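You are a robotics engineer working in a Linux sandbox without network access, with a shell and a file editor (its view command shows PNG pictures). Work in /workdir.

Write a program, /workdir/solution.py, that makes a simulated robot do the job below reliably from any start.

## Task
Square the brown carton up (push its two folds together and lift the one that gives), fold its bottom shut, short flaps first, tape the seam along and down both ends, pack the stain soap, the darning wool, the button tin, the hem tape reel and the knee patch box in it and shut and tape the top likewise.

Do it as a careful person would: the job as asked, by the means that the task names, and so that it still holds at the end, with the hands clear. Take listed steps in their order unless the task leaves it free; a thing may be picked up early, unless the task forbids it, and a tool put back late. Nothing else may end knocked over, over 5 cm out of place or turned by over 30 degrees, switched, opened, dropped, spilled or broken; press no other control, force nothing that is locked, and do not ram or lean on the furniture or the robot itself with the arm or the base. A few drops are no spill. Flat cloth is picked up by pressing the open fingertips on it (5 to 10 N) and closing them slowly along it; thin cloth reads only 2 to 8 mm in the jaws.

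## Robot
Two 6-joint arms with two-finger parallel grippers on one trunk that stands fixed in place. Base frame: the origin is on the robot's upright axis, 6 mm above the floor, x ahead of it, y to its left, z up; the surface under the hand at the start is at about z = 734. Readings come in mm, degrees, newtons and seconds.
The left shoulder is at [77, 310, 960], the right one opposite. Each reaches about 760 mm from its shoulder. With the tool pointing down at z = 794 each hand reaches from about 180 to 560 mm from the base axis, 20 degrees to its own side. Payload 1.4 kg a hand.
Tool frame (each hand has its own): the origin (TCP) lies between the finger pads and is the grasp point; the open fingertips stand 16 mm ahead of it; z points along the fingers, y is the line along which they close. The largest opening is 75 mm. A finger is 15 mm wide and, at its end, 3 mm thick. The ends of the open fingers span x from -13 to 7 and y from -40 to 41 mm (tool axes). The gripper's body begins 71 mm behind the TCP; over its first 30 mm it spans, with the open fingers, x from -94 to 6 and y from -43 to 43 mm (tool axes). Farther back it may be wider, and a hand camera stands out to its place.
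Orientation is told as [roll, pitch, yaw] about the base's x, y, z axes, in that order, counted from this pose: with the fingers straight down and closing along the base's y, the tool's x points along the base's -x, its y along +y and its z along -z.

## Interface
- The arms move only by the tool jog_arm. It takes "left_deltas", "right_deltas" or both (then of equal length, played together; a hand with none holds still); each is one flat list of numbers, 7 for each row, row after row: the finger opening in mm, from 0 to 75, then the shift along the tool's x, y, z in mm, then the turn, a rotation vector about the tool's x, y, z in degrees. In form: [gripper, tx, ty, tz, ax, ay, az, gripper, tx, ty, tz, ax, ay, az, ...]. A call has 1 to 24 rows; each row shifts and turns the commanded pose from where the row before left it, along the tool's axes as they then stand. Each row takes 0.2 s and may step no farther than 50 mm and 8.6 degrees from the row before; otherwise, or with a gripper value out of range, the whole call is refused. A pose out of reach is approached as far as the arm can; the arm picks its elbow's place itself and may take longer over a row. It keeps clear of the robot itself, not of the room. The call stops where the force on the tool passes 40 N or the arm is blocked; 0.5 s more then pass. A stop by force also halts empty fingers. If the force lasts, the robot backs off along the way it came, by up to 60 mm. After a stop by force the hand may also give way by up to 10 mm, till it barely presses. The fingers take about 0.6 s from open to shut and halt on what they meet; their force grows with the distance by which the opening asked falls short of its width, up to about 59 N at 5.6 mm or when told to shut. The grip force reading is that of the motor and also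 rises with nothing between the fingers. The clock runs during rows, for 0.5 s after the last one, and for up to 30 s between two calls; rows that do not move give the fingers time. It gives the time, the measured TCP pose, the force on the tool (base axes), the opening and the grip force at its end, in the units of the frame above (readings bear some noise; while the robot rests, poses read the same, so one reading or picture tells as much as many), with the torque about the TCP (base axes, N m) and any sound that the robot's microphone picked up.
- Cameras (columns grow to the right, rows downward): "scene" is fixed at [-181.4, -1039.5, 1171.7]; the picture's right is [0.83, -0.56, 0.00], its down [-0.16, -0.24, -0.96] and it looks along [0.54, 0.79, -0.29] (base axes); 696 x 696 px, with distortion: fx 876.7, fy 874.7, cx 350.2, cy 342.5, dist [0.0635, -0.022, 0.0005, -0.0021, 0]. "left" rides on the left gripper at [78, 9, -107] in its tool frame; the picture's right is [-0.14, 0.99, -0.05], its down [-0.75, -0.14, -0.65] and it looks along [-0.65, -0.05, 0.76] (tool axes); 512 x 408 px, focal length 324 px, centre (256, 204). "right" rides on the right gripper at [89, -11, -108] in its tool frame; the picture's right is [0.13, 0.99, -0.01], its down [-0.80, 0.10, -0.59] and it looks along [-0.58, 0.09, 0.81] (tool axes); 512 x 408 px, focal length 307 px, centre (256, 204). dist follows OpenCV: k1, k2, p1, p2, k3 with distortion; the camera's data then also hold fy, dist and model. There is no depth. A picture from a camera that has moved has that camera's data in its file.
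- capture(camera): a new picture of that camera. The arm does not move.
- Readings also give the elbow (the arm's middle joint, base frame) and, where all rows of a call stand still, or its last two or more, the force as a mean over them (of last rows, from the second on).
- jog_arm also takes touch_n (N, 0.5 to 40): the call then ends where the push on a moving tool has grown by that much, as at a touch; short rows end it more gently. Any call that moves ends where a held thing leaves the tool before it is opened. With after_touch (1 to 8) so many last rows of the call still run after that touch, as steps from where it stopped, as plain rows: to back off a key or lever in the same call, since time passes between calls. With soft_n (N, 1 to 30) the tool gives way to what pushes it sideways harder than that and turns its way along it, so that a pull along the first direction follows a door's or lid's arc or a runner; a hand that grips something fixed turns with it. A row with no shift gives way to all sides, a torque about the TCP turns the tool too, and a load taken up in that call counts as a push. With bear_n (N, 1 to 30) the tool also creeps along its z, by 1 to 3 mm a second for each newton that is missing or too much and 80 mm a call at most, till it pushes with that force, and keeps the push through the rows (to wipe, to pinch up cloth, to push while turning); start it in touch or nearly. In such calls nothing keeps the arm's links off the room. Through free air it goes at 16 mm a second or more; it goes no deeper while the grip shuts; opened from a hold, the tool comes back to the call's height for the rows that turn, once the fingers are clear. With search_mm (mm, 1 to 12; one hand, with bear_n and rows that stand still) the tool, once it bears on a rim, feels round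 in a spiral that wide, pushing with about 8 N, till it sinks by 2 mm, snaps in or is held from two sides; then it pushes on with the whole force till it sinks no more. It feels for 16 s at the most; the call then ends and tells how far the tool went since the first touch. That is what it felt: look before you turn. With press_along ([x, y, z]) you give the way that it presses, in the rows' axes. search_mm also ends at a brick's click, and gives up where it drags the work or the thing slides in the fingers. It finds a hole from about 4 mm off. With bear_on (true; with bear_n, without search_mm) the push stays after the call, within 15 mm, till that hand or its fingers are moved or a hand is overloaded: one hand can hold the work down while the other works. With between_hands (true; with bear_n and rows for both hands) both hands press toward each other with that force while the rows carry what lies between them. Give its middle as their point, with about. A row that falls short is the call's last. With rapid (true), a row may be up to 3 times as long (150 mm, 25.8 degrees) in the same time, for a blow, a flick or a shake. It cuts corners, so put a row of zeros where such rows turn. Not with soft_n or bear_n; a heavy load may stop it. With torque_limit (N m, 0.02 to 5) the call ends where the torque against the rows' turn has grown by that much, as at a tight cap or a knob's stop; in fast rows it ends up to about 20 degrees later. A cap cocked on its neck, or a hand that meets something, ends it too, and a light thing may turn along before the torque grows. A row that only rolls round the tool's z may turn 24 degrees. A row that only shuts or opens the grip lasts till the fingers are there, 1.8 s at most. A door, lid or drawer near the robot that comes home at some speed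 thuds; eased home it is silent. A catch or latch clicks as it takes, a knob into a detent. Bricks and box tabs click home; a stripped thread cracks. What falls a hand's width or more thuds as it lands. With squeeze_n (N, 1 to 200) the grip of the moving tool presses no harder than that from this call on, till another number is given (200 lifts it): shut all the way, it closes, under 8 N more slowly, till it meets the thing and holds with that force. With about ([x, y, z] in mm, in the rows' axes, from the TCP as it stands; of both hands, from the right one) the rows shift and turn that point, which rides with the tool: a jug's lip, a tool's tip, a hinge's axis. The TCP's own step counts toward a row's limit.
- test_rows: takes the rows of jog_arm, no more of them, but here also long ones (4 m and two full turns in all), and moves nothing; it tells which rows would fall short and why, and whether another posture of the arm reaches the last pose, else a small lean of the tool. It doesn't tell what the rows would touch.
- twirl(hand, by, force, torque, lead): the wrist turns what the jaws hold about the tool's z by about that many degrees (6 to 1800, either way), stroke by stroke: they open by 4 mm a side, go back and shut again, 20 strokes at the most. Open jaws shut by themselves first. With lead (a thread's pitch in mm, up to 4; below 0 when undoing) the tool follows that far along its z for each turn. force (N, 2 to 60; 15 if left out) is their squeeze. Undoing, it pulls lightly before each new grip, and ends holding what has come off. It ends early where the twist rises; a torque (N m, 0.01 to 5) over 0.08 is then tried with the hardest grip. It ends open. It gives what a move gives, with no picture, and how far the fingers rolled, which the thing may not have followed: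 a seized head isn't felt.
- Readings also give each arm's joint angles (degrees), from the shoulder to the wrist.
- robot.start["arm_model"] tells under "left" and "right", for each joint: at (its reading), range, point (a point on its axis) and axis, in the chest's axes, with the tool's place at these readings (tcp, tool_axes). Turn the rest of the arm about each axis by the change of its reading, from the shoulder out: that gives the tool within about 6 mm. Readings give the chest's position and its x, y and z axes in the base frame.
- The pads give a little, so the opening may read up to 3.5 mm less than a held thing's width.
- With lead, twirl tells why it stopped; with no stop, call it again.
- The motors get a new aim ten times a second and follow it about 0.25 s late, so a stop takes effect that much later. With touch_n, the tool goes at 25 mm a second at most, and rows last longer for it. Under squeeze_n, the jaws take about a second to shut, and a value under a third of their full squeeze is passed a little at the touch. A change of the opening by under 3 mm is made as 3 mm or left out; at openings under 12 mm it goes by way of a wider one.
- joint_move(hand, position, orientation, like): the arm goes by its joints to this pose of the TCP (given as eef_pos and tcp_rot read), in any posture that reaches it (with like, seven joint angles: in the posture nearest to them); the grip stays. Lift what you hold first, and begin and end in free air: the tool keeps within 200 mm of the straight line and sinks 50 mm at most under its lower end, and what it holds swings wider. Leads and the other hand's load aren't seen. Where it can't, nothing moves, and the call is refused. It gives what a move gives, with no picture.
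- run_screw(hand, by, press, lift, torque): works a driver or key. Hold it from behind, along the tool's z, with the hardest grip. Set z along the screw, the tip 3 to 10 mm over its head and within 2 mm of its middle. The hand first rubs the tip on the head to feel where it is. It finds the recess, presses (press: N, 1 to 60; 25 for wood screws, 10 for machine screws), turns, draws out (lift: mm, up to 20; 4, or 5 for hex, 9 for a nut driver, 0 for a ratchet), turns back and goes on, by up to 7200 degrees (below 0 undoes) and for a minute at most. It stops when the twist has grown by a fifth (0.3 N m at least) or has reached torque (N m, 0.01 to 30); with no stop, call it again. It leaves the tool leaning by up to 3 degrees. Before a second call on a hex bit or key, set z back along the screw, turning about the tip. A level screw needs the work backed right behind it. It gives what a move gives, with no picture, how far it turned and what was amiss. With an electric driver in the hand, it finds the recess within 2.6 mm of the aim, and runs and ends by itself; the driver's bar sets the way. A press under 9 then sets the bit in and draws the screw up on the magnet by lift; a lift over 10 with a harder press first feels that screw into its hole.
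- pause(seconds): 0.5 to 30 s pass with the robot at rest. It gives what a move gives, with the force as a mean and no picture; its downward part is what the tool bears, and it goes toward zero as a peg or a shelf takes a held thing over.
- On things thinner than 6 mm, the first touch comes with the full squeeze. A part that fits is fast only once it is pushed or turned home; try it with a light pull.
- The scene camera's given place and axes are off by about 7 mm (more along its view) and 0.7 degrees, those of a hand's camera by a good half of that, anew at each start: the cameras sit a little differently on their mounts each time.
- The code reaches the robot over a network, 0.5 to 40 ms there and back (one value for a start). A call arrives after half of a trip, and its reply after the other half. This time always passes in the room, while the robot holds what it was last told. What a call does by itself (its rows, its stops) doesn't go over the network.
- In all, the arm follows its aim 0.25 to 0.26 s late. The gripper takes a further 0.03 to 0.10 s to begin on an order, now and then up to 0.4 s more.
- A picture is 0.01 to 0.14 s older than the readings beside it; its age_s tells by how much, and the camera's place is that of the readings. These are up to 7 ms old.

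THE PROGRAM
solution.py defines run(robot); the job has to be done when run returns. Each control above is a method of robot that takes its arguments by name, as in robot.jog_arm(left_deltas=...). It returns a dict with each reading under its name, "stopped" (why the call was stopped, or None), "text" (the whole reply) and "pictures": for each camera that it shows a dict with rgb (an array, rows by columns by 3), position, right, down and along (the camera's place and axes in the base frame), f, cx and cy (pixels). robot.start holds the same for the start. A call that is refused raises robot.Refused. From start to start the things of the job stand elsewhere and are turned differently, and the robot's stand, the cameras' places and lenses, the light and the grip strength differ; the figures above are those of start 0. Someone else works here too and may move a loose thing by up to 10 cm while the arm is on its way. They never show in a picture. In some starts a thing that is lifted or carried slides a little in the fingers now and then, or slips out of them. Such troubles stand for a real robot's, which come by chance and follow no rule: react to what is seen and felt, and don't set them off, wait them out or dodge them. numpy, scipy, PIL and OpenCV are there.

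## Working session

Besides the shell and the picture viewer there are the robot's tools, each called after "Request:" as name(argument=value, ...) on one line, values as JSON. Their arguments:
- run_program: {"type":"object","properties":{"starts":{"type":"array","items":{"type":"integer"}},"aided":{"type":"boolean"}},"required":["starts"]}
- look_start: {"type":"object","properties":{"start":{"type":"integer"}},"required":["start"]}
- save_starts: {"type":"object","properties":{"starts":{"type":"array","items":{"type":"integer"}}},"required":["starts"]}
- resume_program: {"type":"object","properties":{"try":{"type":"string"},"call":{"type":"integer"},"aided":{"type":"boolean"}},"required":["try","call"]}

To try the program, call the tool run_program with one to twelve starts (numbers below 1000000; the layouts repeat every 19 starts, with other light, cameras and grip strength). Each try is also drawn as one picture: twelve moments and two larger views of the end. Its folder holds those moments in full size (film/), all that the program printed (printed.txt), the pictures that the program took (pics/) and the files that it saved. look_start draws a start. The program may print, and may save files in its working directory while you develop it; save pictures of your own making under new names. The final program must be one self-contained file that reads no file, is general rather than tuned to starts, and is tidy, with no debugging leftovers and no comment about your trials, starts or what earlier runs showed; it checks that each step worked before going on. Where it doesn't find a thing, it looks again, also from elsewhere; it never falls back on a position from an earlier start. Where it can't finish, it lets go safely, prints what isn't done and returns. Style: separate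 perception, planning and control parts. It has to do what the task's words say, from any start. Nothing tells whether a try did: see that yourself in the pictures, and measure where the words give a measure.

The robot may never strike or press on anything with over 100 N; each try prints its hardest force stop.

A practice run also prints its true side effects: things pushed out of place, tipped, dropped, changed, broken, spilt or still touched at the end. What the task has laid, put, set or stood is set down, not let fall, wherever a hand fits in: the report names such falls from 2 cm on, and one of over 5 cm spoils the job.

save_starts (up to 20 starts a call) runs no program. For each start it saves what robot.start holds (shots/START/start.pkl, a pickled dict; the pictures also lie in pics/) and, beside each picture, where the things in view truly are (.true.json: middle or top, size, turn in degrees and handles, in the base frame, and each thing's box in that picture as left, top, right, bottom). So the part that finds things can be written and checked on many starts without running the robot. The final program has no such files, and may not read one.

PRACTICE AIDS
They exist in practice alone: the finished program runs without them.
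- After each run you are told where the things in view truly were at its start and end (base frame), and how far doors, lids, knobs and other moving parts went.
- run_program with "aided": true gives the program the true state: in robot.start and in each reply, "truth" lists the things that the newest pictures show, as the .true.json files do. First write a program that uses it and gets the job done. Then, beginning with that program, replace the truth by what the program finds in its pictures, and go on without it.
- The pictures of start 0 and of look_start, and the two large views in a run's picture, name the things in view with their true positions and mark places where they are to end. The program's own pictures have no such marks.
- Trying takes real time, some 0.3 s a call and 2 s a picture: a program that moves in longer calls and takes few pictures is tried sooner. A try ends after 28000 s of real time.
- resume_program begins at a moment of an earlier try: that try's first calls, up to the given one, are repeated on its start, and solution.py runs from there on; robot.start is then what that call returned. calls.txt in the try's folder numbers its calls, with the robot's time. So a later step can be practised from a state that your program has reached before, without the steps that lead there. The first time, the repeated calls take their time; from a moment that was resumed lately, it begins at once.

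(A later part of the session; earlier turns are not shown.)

```bash
cd /workdir; ls; ls src dev; wc -l src/*
```

```text
dev
log.txt
old
pics
runs
shots
solution.py
src
start0
view
dev:
__pycache__
bot.py
c1.py
c2.py
c3.py
c4.py
c5.py
c6.py
c7.py
c8.py
c9.py
cal7.npy
cam.py
e1.py
e10.py
e11.py
e2.py
e3.py
e4.py
e5.py
e6.py
e7.py
e8.py
e9.py
f1.py
f2.py
f3.py
f4.py
f5.py
f6.py
f7.py
g1.py
kin.py
lab.py
last
lay.py
m1.py
montage.py
pics.py
plan.py
q1.py
q2.py
q3.py
q4.py
s1.py
s2.py
s3.py
states
t1.py
t2.py
t3.py
use

src:
00_head.py
10_arm.py
20_things.py
30_cameras.py
50_paths.py
55_plans.py
70_control.py
  168 src/00_head.py
   89 src/10_arm.py
  140 src/20_things.py
   84 src/30_cameras.py
   71 src/50_paths.py
  452 src/55_plans.py
  172 src/70_control.py
 1176 total
```

```bash
cd /workdir; cat src/00_head.py src/10_arm.py src/20_things.py
```

```text
"""Square, close, tape, pack and seal a carton with a two-armed robot.

Units are mm, degrees and newtons. Poses are 4 x 4 matrices in the base frame;
most functions also take stacks of them.
"""
from collections import namedtuple
from dataclasses import dataclass, field, replace
from functools import cached_property
from itertools import product

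import cv2
import numpy as np
from scipy.spatial.transform import Rotation

# ============================================================== geometry

X, Y, Z = np.eye(3)
inv = np.linalg.inv


def vec(*parts):
    return np.stack(np.broadcast_arrays(*parts), -1).astype(float)


def norm(v):
    return np.linalg.norm(v, axis=-1)


def unit(v):
    return v / norm(v)[..., None]


def cos(angle):
    return np.cos(np.radians(angle))


def sin(angle):
    return np.sin(np.radians(angle))


def atan2(y, x):
    return np.degrees(np.arctan2(y, x))


def acos(x):
    return np.degrees(np.arccos(np.clip(x, -1, 1)))


def wrap(angle, period=360):
    return (angle + period / 2) % period - period / 2


def shift(*v):
    """Pose that shifts by a vector, or by x, y, z."""
    v = np.asarray(v[0], float) if len(v) == 1 else vec(*v)
    pose = np.tile(np.eye(4), v.shape[:-1] + (1, 1))
    pose[..., :3, 3] = v
    return pose


def turn(axis, angle):
    """Pose that turns about the axis 'x', 'y' or 'z'."""
    i, j = {'x': (1, 2), 'y': (2, 0), 'z': (0, 1)}[axis]
    pose = np.tile(np.eye(4), np.shape(angle) + (1, 1))
    pose[..., i, i] = pose[..., j, j] = cos(angle)
    pose[..., j, i] = sin(angle)
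    pose[..., i, j] = -pose[..., j, i]
    return pose


def spin(rotvec):
    """Pose that turns by a rotation vector."""
    rotvec = np.array(rotvec, float)
    pose = np.tile(np.eye(4), rotvec.shape[:-1] + (1, 1))
    axes = Rotation.from_rotvec(rotvec.reshape(-1, 3), degrees=True).as_matrix()
    pose[..., :3, :3] = axes.reshape(rotvec.shape + (3,))
    return pose


def rotvec_of(pose):
    axes = np.array(pose[..., :3, :3]).reshape(-1, 3, 3)
    return Rotation.from_matrix(axes).as_rotvec(degrees=True).reshape(pose.shape[:-2] + (3,))


def frame(origin, z, x):
    """Pose with its z along z and its x as near to x as can be."""
    origin, z, x = np.broadcast_arrays(origin, z, x)
    z = unit(z)
    y = unit(np.cross(z, x))
    pose = shift(origin)
    pose[..., :3, :3] = np.stack([np.cross(y, z), y, z], -1)
    return pose


def place(pose):
    return pose[..., :3, 3]


def axis(pose, name):
    return pose[..., :3, 'xyz'.index(name)]


def heading(pose):
    return atan2(pose[..., 1, 0], pose[..., 0, 0])


def apply(pose, points):
    """One point, or rows of points, carried from the pose's frame into the outer one."""
    points = np.asarray(points, float)
    if points.ndim == 1:
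        return pose[..., :3, :3] @ points + place(pose)
    return points @ np.swapaxes(pose[..., :3, :3], -1, -2) + pose[..., None, :3, 3]


def between(a, b, s):
    """Poses at the fractions s of the straight way from a to b."""
    s = np.asarray(s, float)[..., None]
    return shift(s * (place(b) - place(a))) @ a @ spin(s * rotvec_of(inv(a) @ b))


def level(pose, height=None):
    """The pose without its lean, at its own height or another."""
    return shift(*place(pose)[:2], pose[2, 3] if height is None else height) @ turn('z', heading(pose))


def over(value, limit):
    return np.maximum(value - limit, 0)


Block = namedtuple('Block', 'pose half paint drum', defaults=(None, False))
CORNERS = np.array(list(product((-1, 1), repeat=3)))


def corners_of(blocks):
    return np.concatenate([apply(block.pose, CORNERS * block.half) for block in blocks], -2)


def block_distance(points, blocks):
    """Signed distance from each point to the nearest block; a drum is round about its z."""
    x, y, z = np.ascontiguousarray(np.moveaxis(points, -1, 0), np.float32)
    nearest = np.full(x.shape, np.inf, np.float32)
    for pose, half, _, drum in blocks:
        back = np.moveaxis(np.float32(inv(pose)), (-2, -1), (0, 1))[..., None]
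        u, v, w = (np.abs(a * x + b * y + c * z + d) for a, b, c, d in back[:3])
        if drum:
            u, v = np.sqrt(u * u + v * v), 0 * v
        u, v, w = u - float(half[0]), v - float(half[1]), w - float(half[2])
        outside = np.sqrt(over(u, 0)**2 + over(v, 0)**2 + over(w, 0)**2)
        nearest = np.minimum(nearest, outside + np.minimum(np.maximum(np.maximum(u, v), w), 0))
    return nearest


def best_of(score, spread, start=0, rounds=8, count=120):
    """Parameters with the highest score, and that score, by a narrowing random search."""
    rng = np.random.default_rng(0)
    spread = np.array(spread, float)
    kept = np.atleast_2d(start + 0 * spread)
    for k in range(rounds):
        size = count * (3 if k == 0 else 1)
        trials = kept[rng.integers(len(kept), size=size)] + rng.normal(size=(size, len(spread))) * spread * .62**k
        trials = np.r_[kept, trials]
        scores = score(trials)
        kept = trials[np.argsort(-scores)[:rounds + 1 - k]]
    return kept[0], scores.max()


class Trouble(Exception):
    """A step that could not be done."""
# ============================================================== model: arms

HANDS = ('left', 'right')
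OTHER = {'left': 'right', 'right': 'left'}
SHOULDER = {'left': vec(60, 300, 960), 'right': vec(60, -300, 960)}
LINKS = (((0, 0, 0), 'z'), ((20, 0, 0), 'y'), ((0, 0, 264), 'y'),
         ((245, 0, 60), 'y'), ((74, 0, 0), 'z'), ((0, 0, 0), 'x'))
FLANGE = shift(166.3, 0, -44) @ turn('y', 90)
LOWEST = vec(-140, -88, -66, -88, -88, -118)
HIGHEST = vec(140, 118, 85, 88, 88, 118)
STIFFNESS = np.radians(vec(80, 80, 80, 10, 10, 10))    # N m for each degree of lag
FRICTION = vec(.25, 1.15, 1.0, 1.15, .7, .8)           # lag that overcomes a joint's friction
FLEX = vec(0, .03, .02, .35, .25, .3)                  # unread bending, degrees for each N m
PLAY = vec(.18, .15, .15, .06, .18, 0)                 # unread backlash
TIP = vec(-6, 0, 16)                                   # shut fingertips, in the tool frame
BODY = [Block(shift(-28, 0, 660), vec(200, 447, 200)), Block(shift(-40, 0, 1300), vec(60, 40, 500)),
        Block(shift(60, 300, 920), vec(55, 55, 100)), Block(shift(60, -300, 920), vec(55, 55, 100))]


def chain(hand, q):
    """Poses of the six joints and of the tool."""
    poses = [shift(SHOULDER[hand])]
    for k, (offset, name) in enumerate(LINKS):
        poses.append(poses[-1] @ shift(offset) @ turn(name, q[..., k]))
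    return poses[1:] + [poses[-1] @ FLANGE]


def forward(hand, q):
    return chain(hand, q)[-1]


def inverse(hand, tool):
    """Joint angles with the elbow up; beyond reach the elbow is past its range."""
    wrist = tool @ inv(FLANGE)
    w = place(wrist) - SHOULDER[hand]
    q1 = atan2(w[..., 1], w[..., 0])
    m = turn('z', -q1) @ wrist
    pitch = atan2(-m[..., 2, 0], m[..., 0, 0])
    q5 = 90 - acos(m[..., 1, 0])
    q6 = atan2(-m[..., 1, 2], m[..., 1, 1])
    out = norm(w[..., :2]) - 20 - 74 * cos(pitch)
    up = w[..., 2] + 74 * sin(pitch)
    upper, fore, span = 264, np.hypot(245, 60), np.hypot(out, up)
    q2 = 90 - atan2(up, out) - acos((upper**2 + span**2 - fore**2) / (2 * upper * span))
    q3 = 90 + atan2(60, 245) - acos((upper**2 + fore**2 - span**2) / (2 * upper * fore))
    q3 = q3 - np.maximum(span - upper - fore, 0)
    return vec(q1, q2, q3, pitch - q2 - q3, q5, q6)


def joint_room(q):
    return np.minimum(q - LOWEST, HIGHEST - q).min(-1)


def levers(poses, point):
    """Joint torques (6 x 3, N m) of unit forces at a point."""
    return np.stack([np.cross(axis(pose, name), point - place(pose))
                     for pose, (_, name) in zip(poses, LINKS)], -2) / 1000


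def true_joints(hand, read, lag, zero):
    """Joint angles of the links, given those of the motors and their lag behind the command."""
    poses = chain(hand, read)
    at = [place(pose) for pose in poses]
    weights = (((at[1] + at[2]) / 2, 12.8), ((at[2] + at[3]) / 2, 8.8), (at[4], 4.4),
               (apply(poses[5], (40, 0, 0)), 3.9), (apply(poses[6], (-30, 0, -90)), 6.9))
    torque = -STIFFNESS * lag
    for link, (point, weight) in enumerate(weights, 1):
        torque = torque - weight * levers(poses, point)[..., 2] * (np.arange(6) <= link)
    return read + zero + FLEX * torque + PLAY * np.tanh(torque / vec(.2, .2, .2, .05, .05, .05))


def hand_balls(hand, opening):
    """Balls (x, y, z, radius) that cover a hand and its camera, in the tool frame."""
    finger = [(-3, 1, 11, 4), (-7, 3, -15, 8), (-14, 5, -38, 13), (-10, 5, -60, 14), (-42, 5, -58, 14)]
    balls = [(x, side * (opening / 2 + y), z, r) for side in (1, -1) for x, y, z, r in finger]
    balls += [(x, y, -80, 12) for x in (-84, -58, -31, -4) for y in (-33, 0, 33)]
    balls += [(-44, 0, -120, 32), (-44, 0, -166, 38), (50, 0, -118, 8), (15, 0, -128, 8),
              (85, 8 if hand == 'left' else -8, -108, 20)]
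    return np.array(balls, float)


def arm_balls(hand, q, carried):
    """Centres and radii of balls that cover the arm and the balls that its tool carries."""
    poses = chain(hand, q)
    shoulder, elbow, wrist = (place(pose) for pose in poses[1:4])
    links = [apply(poses[4], (0, 0, 60)), *(wrist + s * (elbow - wrist) for s in (0, .25, .5, .75, 1)),
             .6 * elbow + .4 * shoulder]
    centres = np.concatenate([apply(poses[6], carried[:, :3]), np.stack(links, -2)], -2)
    return centres, np.r_[carried[:, 3], 36, 40, 38, 38, 45, 55, 45]
# ============================================================== model: things

LENGTH, WIDTH, HEIGHT, FLAP, BOARD = 220, 150, 101.4, 75, 3.5
SHORT, LONG = (0, 2), (1, 3)


@dataclass(frozen=True)
class Carton:
    """Frame at the middle of the walls, x along the long ones, z toward the end being worked on.

    Walls 0 to 3 face +x, +y, -x, -y. A flap's angle is 0 in line with its wall and 90 when shut.
    """
    pose: np.ndarray
    corner: float = 90.0
    upper: tuple = (0, 0, 0, 0)
    lower: tuple = (0, 0, 0, 0)

    def wall(self, k):
        """Frame in the middle of a wall: y outward, z as the carton's."""
        side = WIDTH / 2 * vec(cos(self.corner), sin(self.corner), 0)
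        own = shift(side) if k % 2 else shift(LENGTH / 2, 0, 0) @ turn('z', self.corner - 180)
        return self.pose @ turn('z', 180 * (k // 2)) @ own @ shift(0, BOARD / 2, 0)

    def flap(self, k, angle=None, lower=False):
        """Frame on the middle of a flap's crease: y out of its outer face, z toward its free edge."""
        if angle is None:
            angle = (self.lower if lower else self.upper)[k]
        rise = HEIGHT / 2 - (0 if k % 2 else 4)
        return self.wall(k) @ turn('y', 180 * lower) @ shift(0, 0, rise) @ turn('x', angle)

    def wall_block(self, k):
        half = vec(LENGTH, BOARD, HEIGHT) / 2 if k % 2 else vec(WIDTH, BOARD, HEIGHT - 8) / 2
        return Block(self.wall(k), half, 'card')

    def flap_block(self, k, angle=None, lower=False):
        return Block(self.flap(k, angle, lower) @ shift(0, 0, FLAP / 2),
                     vec((LENGTH if k % 2 else WIDTH) / 2 - 3, BOARD / 2, FLAP / 2), 'card')

    def blocks(self, without=()):
        return ([self.wall_block(k) for k in range(4)]
                + [self.flap_block(k, lower=True) for k in range(4)]
                + [self.flap_block(k) for k in range(4) if k not in without])

    def folded(self, flaps, angle):
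        return replace(self, upper=tuple(angle if k in flaps else a for k, a in enumerate(self.upper)))

    def moved(self, pose):
        return replace(self, pose=pose)

    def other_end(self):
        """The same carton, told from its other end."""
        def mirrored(angles):
            return angles[2], angles[1], angles[0], angles[3]
        return Carton(self.pose @ turn('y', 180), 180 - self.corner, mirrored(self.lower), mirrored(self.upper))

    @property
    def left_fold(self):
        """While it lies on its side: frame under the left fold, x to the right fold, z up."""
        along, up = LENGTH / 2 + WIDTH / 2 * cos(self.corner), BOARD + WIDTH / 2 * sin(self.corner)
        return self.pose @ turn('x', -90) @ shift(-along, 0, -up)

    def lying(self, left_fold, corner):
        carton = replace(self, pose=np.eye(4), corner=corner)
        return carton.moved(left_fold @ inv(carton.left_fold))

    @property
    def lid(self):
        """Frame on the middle of the shut long flaps, x along the seam toward the robot."""
        return self.pose @ shift(0, 0, (HEIGHT + BOARD) / 2) @ turn('z', 180 * (self.pose[..., 0, 0] > 0))


# The tape gun lies on its side: x runs from the handle to the roller, z up.
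HANDLE, ROLL, ROLLER = vec(-93.5, -17.2, 0), vec(38.5, 7.5, 0), vec(141.5, -50.5, 0)
ROLLER_RADIUS, GUN_WEIGHT = 12, 4.4
GUN, TRAY = 'tape gun', 'tray'
GOODS = ('stain soap', 'darning wool', 'button tin', 'hem tape reel', 'knee patch box')
SHAPES = {
    GUN: [Block(shift(HANDLE), vec(60, 10, 17), 'red'), Block(shift(ROLL), vec(55, 55, 24), 'tape', True),
          Block(shift(ROLL), vec(38, 38, 25), 'red', True), Block(shift(ROLLER), vec(12, 12, 26), None, True),
          Block(shift(112, -12, 0), vec(24, 26, 29))],
    TRAY: [Block(np.eye(4), vec(145, 95, 3), 'wood')],
    'stain soap': [Block(np.eye(4), vec(75, 45, 28) / 2, 'yellow')],
    'darning wool': [Block(np.eye(4), vec(80, 50, 40) / 2, 'purple')],
    'button tin': [Block(np.eye(4), vec(54, 54, 27) / 2, 'teal', True)],
    'hem tape reel': [Block(np.eye(4), vec(50, 50, 28) / 2, 'white', True)],
    'knee patch box': [Block(np.eye(4), vec(70, 45, 22) / 2, 'green')],
}


@dataclass(frozen=True)
class Thing:
    """A rigid thing; the goods are gripped across their y."""
    name: str
    pose: np.ndarray

    @property
    def half(self):
        return np.max([block.half for block in SHAPES[self.name]], 0)

    def moved(self, pose):
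        return replace(self, pose=pose)

    def blocks(self):
        return [block._replace(pose=self.pose @ block.pose) for block in SHAPES[self.name]]

    def balls(self):
        """Balls that roughly fill the thing."""
        balls = []
        for pose, half, _, drum in self.blocks():
            radius = min(half.min(), 14)
            ring = np.arange(0, 360, 60)
            spots = np.r_[vec(cos(ring), sin(ring), 1), vec(sin(ring), cos(ring), -1)] if drum else CORNERS
            centres = apply(pose, np.unique((spots * (half - radius) / 2).round() * 2, axis=0))
            balls += [(*centre, radius) for centre in centres]
        return np.array(balls)


@dataclass
class Scene:
    """Where everything is believed to be, and where the work is done."""
    floor: float
    carton: Carton
    things: dict
    line: float = field(init=False)     # y at which the standing carton is worked on
    backdrop: Block = field(init=False)

    def __post_init__(self):
        self.line = np.clip(self.carton.pose[1, 3], -250, -170)
        far = max(650, corners_of(self.carton.blocks())[:, 0].max())
        self.backdrop = Block(shift(far, 0, self.floor) @ turn('y', 25) @ shift(200, 0, 0), vec(200, 900, 330))

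    def blocks(self, without=None):
        """All but the carton."""
        return [self.backdrop] + [block for name, thing in self.things.items() if name != without
                                  for block in thing.blocks()]

    def standing(self, carton, x, y, yaw):
        """The carton upright on the table at that place."""
        carton = carton.moved(shift(x, y, 0) @ turn('z', yaw))
        return carton.moved(shift(0, 0, self.floor - corners_of(carton.blocks())[:, 2].min()) @ carton.pose)
```

```bash
cd /workdir; cat src/30_cameras.py src/50_paths.py src/70_control.py
```

```text
# ============================================================== perception: cameras

@dataclass(eq=False)
class View:
    """A hand camera's picture, with the arm as it stood."""
    hand: str
    rgb: np.ndarray
    focal: float
    centre: np.ndarray
    joints: np.ndarray
    mount: np.ndarray
    opening: float
    other: tuple

    @cached_property
    def pose(self):
        return forward(self.hand, self.joints) @ self.mount

    def project(self, points):
        """Columns and rows of points in the picture."""
        own = (points - place(self.pose)) @ self.pose[:3, :3]
        return self.centre + self.focal * own[..., :2] / np.maximum(own[..., 2:], 1)

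    def rays(self, pixels):
        return unit(np.c_[(pixels - self.centre) / self.focal, np.ones(len(pixels))])

    def corrected(self, errors):
        return replace(self, joints=self.joints + errors[..., :6], mount=remount(self.mount, errors))


def remount(mount, errors):
    """An arm's errors are six joint zeros, then the shift and turn of its camera."""
    return shift(errors[..., 6:9]) @ mount @ spin(errors[..., 9:])


def shared_rays(views):
    """For each feature found in two pictures: both pictures' numbers and its ray in each."""
    sift = cv2.SIFT_create(nfeatures=700, contrastThreshold=.015)
    greys = [cv2.cvtColor(view.rgb, cv2.COLOR_RGB2GRAY) for view in views]
    masks = {}
    for hand in HANDS:
        usual = np.percentile([grey for grey, view in zip(greys, views) if view.hand == hand], 70, axis=0)
        masks[hand] = cv2.erode(np.uint8(usual > .55 * np.percentile(usual, 70)), np.ones((9, 9)))
    found, pairs = [], []
    for i, (view, grey) in enumerate(zip(views, greys)):
        spots, looks = sift.detectAndCompute(grey, masks[view.hand])
        if len(spots) < 5:
            continue
        rays = view.rays(np.array([spot.pt for spot in spots]) - .25)
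        looks = np.sqrt(looks / looks.sum(1, keepdims=True))
        for j, their_rays, their_looks in found:
            unlike = 1 - looks @ their_looks.T
            nearest, ranked = unlike.argmin(1), np.partition(unlike, 1, axis=1)
            sure = (ranked[:, 0] < .6 * ranked[:, 1]) & (unlike.argmin(0)[nearest] == np.arange(len(rays)))
            pairs += [(i, j, a, b) for a, b in zip(rays[sure], their_rays[nearest[sure]])]
        found.append((i, rays, looks))
    if len(pairs) < 200:
        raise Trouble('the pictures show too little to calibrate the arms')
    return map(np.array, zip(*pairs))


def calibrate(views):
    """Each arm's errors, such that the rays to the same feature meet."""
    first, second, first_rays, second_rays = shared_rays(views)

    def misses(errors):
        poses = np.array([view.corrected(errors[HANDS.index(view.hand)]).pose for view in views])
        a = np.einsum('nij,nj->ni', poses[first, :3, :3], first_rays)
        b = np.einsum('nij,nj->ni', poses[second, :3, :3], second_rays)
        base = place(poses)[second] - place(poses)[first]
        across = np.cross(base, a)
        return views[0].focal * (across * b).sum(1) / np.hypot(norm(across), norm(np.cross(base, b)))

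    usual = np.tile([1.5] * 6 + [3] * 3 + [.3] * 3, 2)
    errors = np.zeros((2, 12))
    for scale in (30, 20, 15, 10, 7, 5, 4, 3, 3, 2, 2, 2, 1.5, 1.5, 1, 1):
        miss = misses(errors)
        slopes = np.array([misses(errors + 1e-4 * step) - miss for step in np.eye(24).reshape(24, 2, 12)]) / 1e-4
        weighted = slopes * (2 / scale / (1 + (miss / scale)**2))**2
        errors -= np.linalg.solve(weighted @ slopes.T + np.diag(usual**-2),
                                  weighted @ miss + errors.ravel() / usual**2).reshape(2, 12)
    if (np.abs(misses(errors)) < 1).mean() < .3:
        raise Trouble('the calibration does not fit the pictures')
    return dict(zip(HANDS, errors))
# ============================================================== planning: free paths

@dataclass
class Space:
    """What one arm has to keep clear of."""
    hand: str
    carried: np.ndarray
    floor: float
    blocks: list
    other: tuple = None

    def besides(self, blocks):
        return replace(self, blocks=self.blocks + blocks)

    def clearance(self, q):
        centres, radii = arm_balls(self.hand, q, self.carried)
        gap = np.minimum(centres[..., 2] - self.floor, block_distance(centres, BODY + self.blocks))
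        if self.other is not None:
            there, size = self.other
            squares = (centres**2).sum(-1)[..., None] + (there**2).sum(-1)[..., None, :]
            apart = np.sqrt(np.abs(squares - 2 * centres @ np.swapaxes(there, -1, -2))) - size
            gap = np.minimum(gap, apart.min(-1) - 15)
        wrist_ahead = 264 * sin(q[..., 1]) + 252 * cos(q[..., 1] + q[..., 2] - 14) + 74 * cos(q[..., 1:4].sum(-1))
        return np.minimum((gap - radii).min(-1), wrist_ahead - 40)

    def ease(self, tools, enough=15):
        """The lesser of the joints' room (degrees) and the clearance (mm) at each tool pose."""
        q = inverse(self.hand, tools)
        return np.minimum(np.minimum(joint_room(q) - 3, self.clearance(q)), enough)

    def least(self, *tools, enough=12):
        """For each trial, along the first axis, the least ease of all its poses."""
        return np.min([self.ease(poses, enough).reshape(len(poses), -1).min(1) for poses in tools], 0)


def free_path(space, start, goal, wanted=25):
    """Joint angles at the corners of a clear path, by two growing trees."""
    reach = vec(8, 8, 7, 5, 4, 3)
    ends = space.clearance(np.array([start, goal])) - 2

    def clear(a, b):
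        q = np.linspace(a, b, int(norm((b - a) * reach) / 10) + 2)
        need = np.minimum(ends[0] + .12 * norm((q - start) * reach), ends[1] + .12 * norm((q - goal) * reach))
        return (space.clearance(q) >= np.minimum(need, wanted)).all()

    def straighten(path):
        kept, k = [path[0]], 0
        while k < len(path) - 1:
            k = next((j for j in range(len(path) - 1, k + 1, -1) if clear(path[k], path[j])), k + 1)
            kept.append(path[k])
        return kept

    if clear(start, goal):
        return [start, goal]
    rng = np.random.default_rng(0)
    trees = ([[start]], [[goal]])
    for k in range(1500):
        target = start + rng.random() * (goal - start) + rng.normal(size=6) * min(8 + k / 4, 45)
        target = np.clip(target, LOWEST + 6, HIGHEST - 6)
        branch = min(trees[k % 2], key=lambda b: norm((b[-1] - target) * reach))
        step = target - branch[-1]
        new = branch[-1] + step * min(1, rng.uniform(40, 200) / norm(step * reach))
        if not clear(branch[-1], new):
            continue
        trees[k % 2].append(branch + [new])
        facing = min(trees[1 - k % 2], key=lambda b: norm((b[-1] - new) * reach))
        if clear(new, facing[-1]):
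            path = straighten(branch + [new] + facing[::-1])
            path = [q for a, b in zip(path, path[1:]) for q in np.linspace(a, b, 4, endpoint=False)] + path[-1:]
            return straighten(path[::-1])[::1 if k % 2 else -1]
    raise Trouble(f'the {space.hand} arm has no clear way')
# ============================================================== control: arms

def told_pose(picture):
    return frame(picture['position'], picture['along'], picture['right'])


class Arm:
    """One soft arm: its calibration, where it is meant to be and what was last commanded."""

    def __init__(self, hand, reading):
        self.hand = hand
        self.zero = np.zeros(6)
        self.opening = 75.0
        self.push = np.zeros(3)         # force that the tool is to exert at its working point
        self.point = TIP
        self.held = None                # the thing that it carries, in the tool frame
        self.weight = 0.0
        self.note(reading)
        self.command = self.read_pose
        self.slack = np.zeros(6)
        self.aim = self.pose
        self.told_mount = self.mount = inv(self.read_pose) @ told_pose(reading['pictures'][hand])

    def note(self, reading):
        side = 1 if self.hand == 'right' else -1
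        q = reading[f'{self.hand}_joint angles']
        self.read = vec(side * q[0], q[1], q[3] - 90, q[4], side * (90 - q[5]), side * q[6])
        roll, pitch, yaw = reading[f'{self.hand}_tcp_rot']
        self.read_pose = (shift(reading[f'{self.hand}_eef_pos']) @ turn('z', yaw) @ turn('y', pitch)
                          @ turn('x', roll) @ turn('y', 180))
        self.gap = reading[f'{self.hand}_opening']

    @property
    def lag(self):
        return inverse(self.hand, self.command) - self.read

    @property
    def joints(self):
        return true_joints(self.hand, self.read, self.lag, self.zero)

    @property
    def pose(self):
        return forward(self.hand, self.joints)

    @property
    def force(self):
        """Force exerted at the working point, from the joints' lag."""
        poses = chain(self.hand, self.read)
        per_newton = levers(poses, apply(poses[6], self.point)) / (STIFFNESS * FRICTION)[:, None]
        return np.linalg.lstsq(per_newton, (self.lag - self.slack) / FRICTION, rcond=None)[0]

    @property
    def tip(self):
        return apply(self.pose, self.point)

    @property
    def miss(self):
        """What the working point lacks of its aim."""
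        return apply(self.aim, self.point) - self.tip

    def spring(self, way):
        """The force that moves the working point this way against the arm's softness."""
        lever = levers(chain(self.hand, self.joints), self.tip)
        return np.linalg.solve(lever.T @ (lever * np.radians(1000) / STIFFNESS[:, None]), way)

    def balls(self, opening):
        own = hand_balls(self.hand, opening)
        return own if self.held is None else np.r_[own, self.held.balls()]

    def correct(self, errors):
        self.zero, self.mount = self.zero + errors[:6], remount(self.mount, errors)
        self.aim = forward(self.hand, inverse(self.hand, self.aim) + errors[:6])

    def row(self, aim, opening, push):
        """The row that brings the tool to aim, leading it by friction, load and the wanted push."""
        q = inverse(self.hand, aim)
        self.slack = np.clip(self.slack + 3 * (q - inverse(self.hand, self.aim)), -FRICTION, FRICTION)
        poses = chain(self.hand, q)
        torque = levers(poses, apply(aim, self.point)) @ push
        if self.held is not None:
            torque += levers(poses, place(aim @ self.held.pose)) @ Z * self.weight
        lead = self.slack + torque / STIFFNESS
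        motors = 2 * q - true_joints(self.hand, q, lead, self.zero) + lead
        command = forward(self.hand, np.clip(motors, LOWEST + .5, HIGHEST - .5))
        step = inv(self.command) @ command
        step = between(np.eye(4), step, 1 / max(1, norm(place(step)) / 49, norm(rotvec_of(step)) / 8.4))
        self.aim, self.opening, self.push, self.command = aim, opening, push, self.command @ step
        return [float(x) for x in (opening, *place(step), *rotvec_of(step))]

    def restart(self):
        """After a stop the robot counts rows from where the arm stands."""
        self.command, self.slack, self.push = self.read_pose, np.zeros(6), np.zeros(3)
        self.aim = self.pose


Move = namedtuple('Move', 'poses opening push', defaults=(None, None, None))


class Motion:
    """Plays tool paths on the robot."""

    def __init__(self, robot):
        self.robot = robot
        self.arms = {hand: Arm(hand, robot.start) for hand in HANDS}
        self.heard = ''

    def note(self, reply):
        self.heard += reply['text'].partition('heard')[2]
        for arm in self.arms.values():
            arm.note(reply)

    def wait(self, seconds):
        self.note(self.robot.pause(seconds=seconds))

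    def play(self, moves, pace=10, rows=1, rest=0, **options):
        """Lead each hand through its Move's poses, pace mm a row, in at least so many rows a stretch."""
        tracks = {}
        stretches = max(1 if m.poses is None else len(np.reshape(m.poses, (-1, 4, 4))) for m in moves.values())
        for hand, move in moves.items():
            arm = self.arms[hand]
            now = (arm.aim, arm.opening, arm.push)
            tracks[hand] = [np.concatenate([[old], np.broadcast_to(old if new is None else new, (stretches, *np.shape(old)))])
                            for old, new in zip(now, move)]
        steps = []
        for k in range(stretches):
            changes = [inv(poses[k]) @ poses[k + 1] for poses, _, _ in tracks.values()]
            count = int(np.ceil(max(rows, *(max(norm(place(c)) / pace, norm(rotvec_of(c)) / min(pace / 3, 5.5))
                                            for c in changes))))
            for s in np.arange(1, count + 1) / count:
                steps.append({hand: (between(poses[k], poses[k + 1], s), (1 - s) * gaps[k] + s * gaps[k + 1],
                                     (1 - s) * pushes[k] + s * pushes[k + 1])
                              for hand, (poses, gaps, pushes) in tracks.items()})
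        for hand in moves:
            if joint_room(inverse(hand, np.array([step[hand][0] for step in steps]))).min() < -2:
                raise Trouble(f'the {hand} arm cannot reach')
        steps += steps[-1:] * rest
        for first in range(0, len(steps), 24):
            reply = self.robot.jog_arm(**options, **{
                f'{hand}_deltas': [x for step in steps[first:first + 24] for x in self.arms[hand].row(*step[hand])]
                for hand in moves})
            self.note(reply)
            if reply['stopped'] or 'out of reach' in reply['text']:
                for hand in moves:
                    self.arms[hand].restart()
                raise Trouble(f"a move was cut short ({reply['stopped'] or 'out of reach'})")

    def move(self, hand, poses=None, opening=None, push=None, **timing):
        self.play({hand: Move(poses, opening, push)}, **timing)

    def other_arm(self, hand):
        other = self.arms[OTHER[hand]]
        return arm_balls(other.hand, other.joints, other.balls(other.opening))

    def view(self, hand):
        arm = self.arms[hand]
        picture = self.robot.capture(camera=hand)['pictures'][hand]
        read = inverse(hand, told_pose(picture) @ inv(arm.told_mount))
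        return View(hand, np.uint8(picture['rgb']), picture['f'], vec(picture['cx'], picture['cy']) - .5,
                    true_joints(hand, read, arm.lag, arm.zero), arm.mount, arm.gap, self.other_arm(hand))

    def travel(self, space, goal, opening=None, pace=32):
        """Go through free air to a tool pose."""
        hand = space.hand
        corners = free_path(space, inverse(hand, self.arms[hand].aim), inverse(hand, goal))
        way = []
        for a, b in zip(corners, corners[1:]):
            fine = forward(hand, np.linspace(a, b, 11))
            changes = inv(fine[:-1]) @ fine[1:]
            count = int(10.5 * max(norm(place(changes)).max(), 6 * norm(rotvec_of(changes)).max()) / pace) + 4
            speed = np.minimum(np.minimum(np.arange(count), np.arange(count)[::-1]) + 1, 4)
            way += [a + s * (b - a) for s in np.cumsum(speed) / speed.sum()]
        self.move(hand, forward(hand, np.array(way)), opening, pace=40, rest=1)
```

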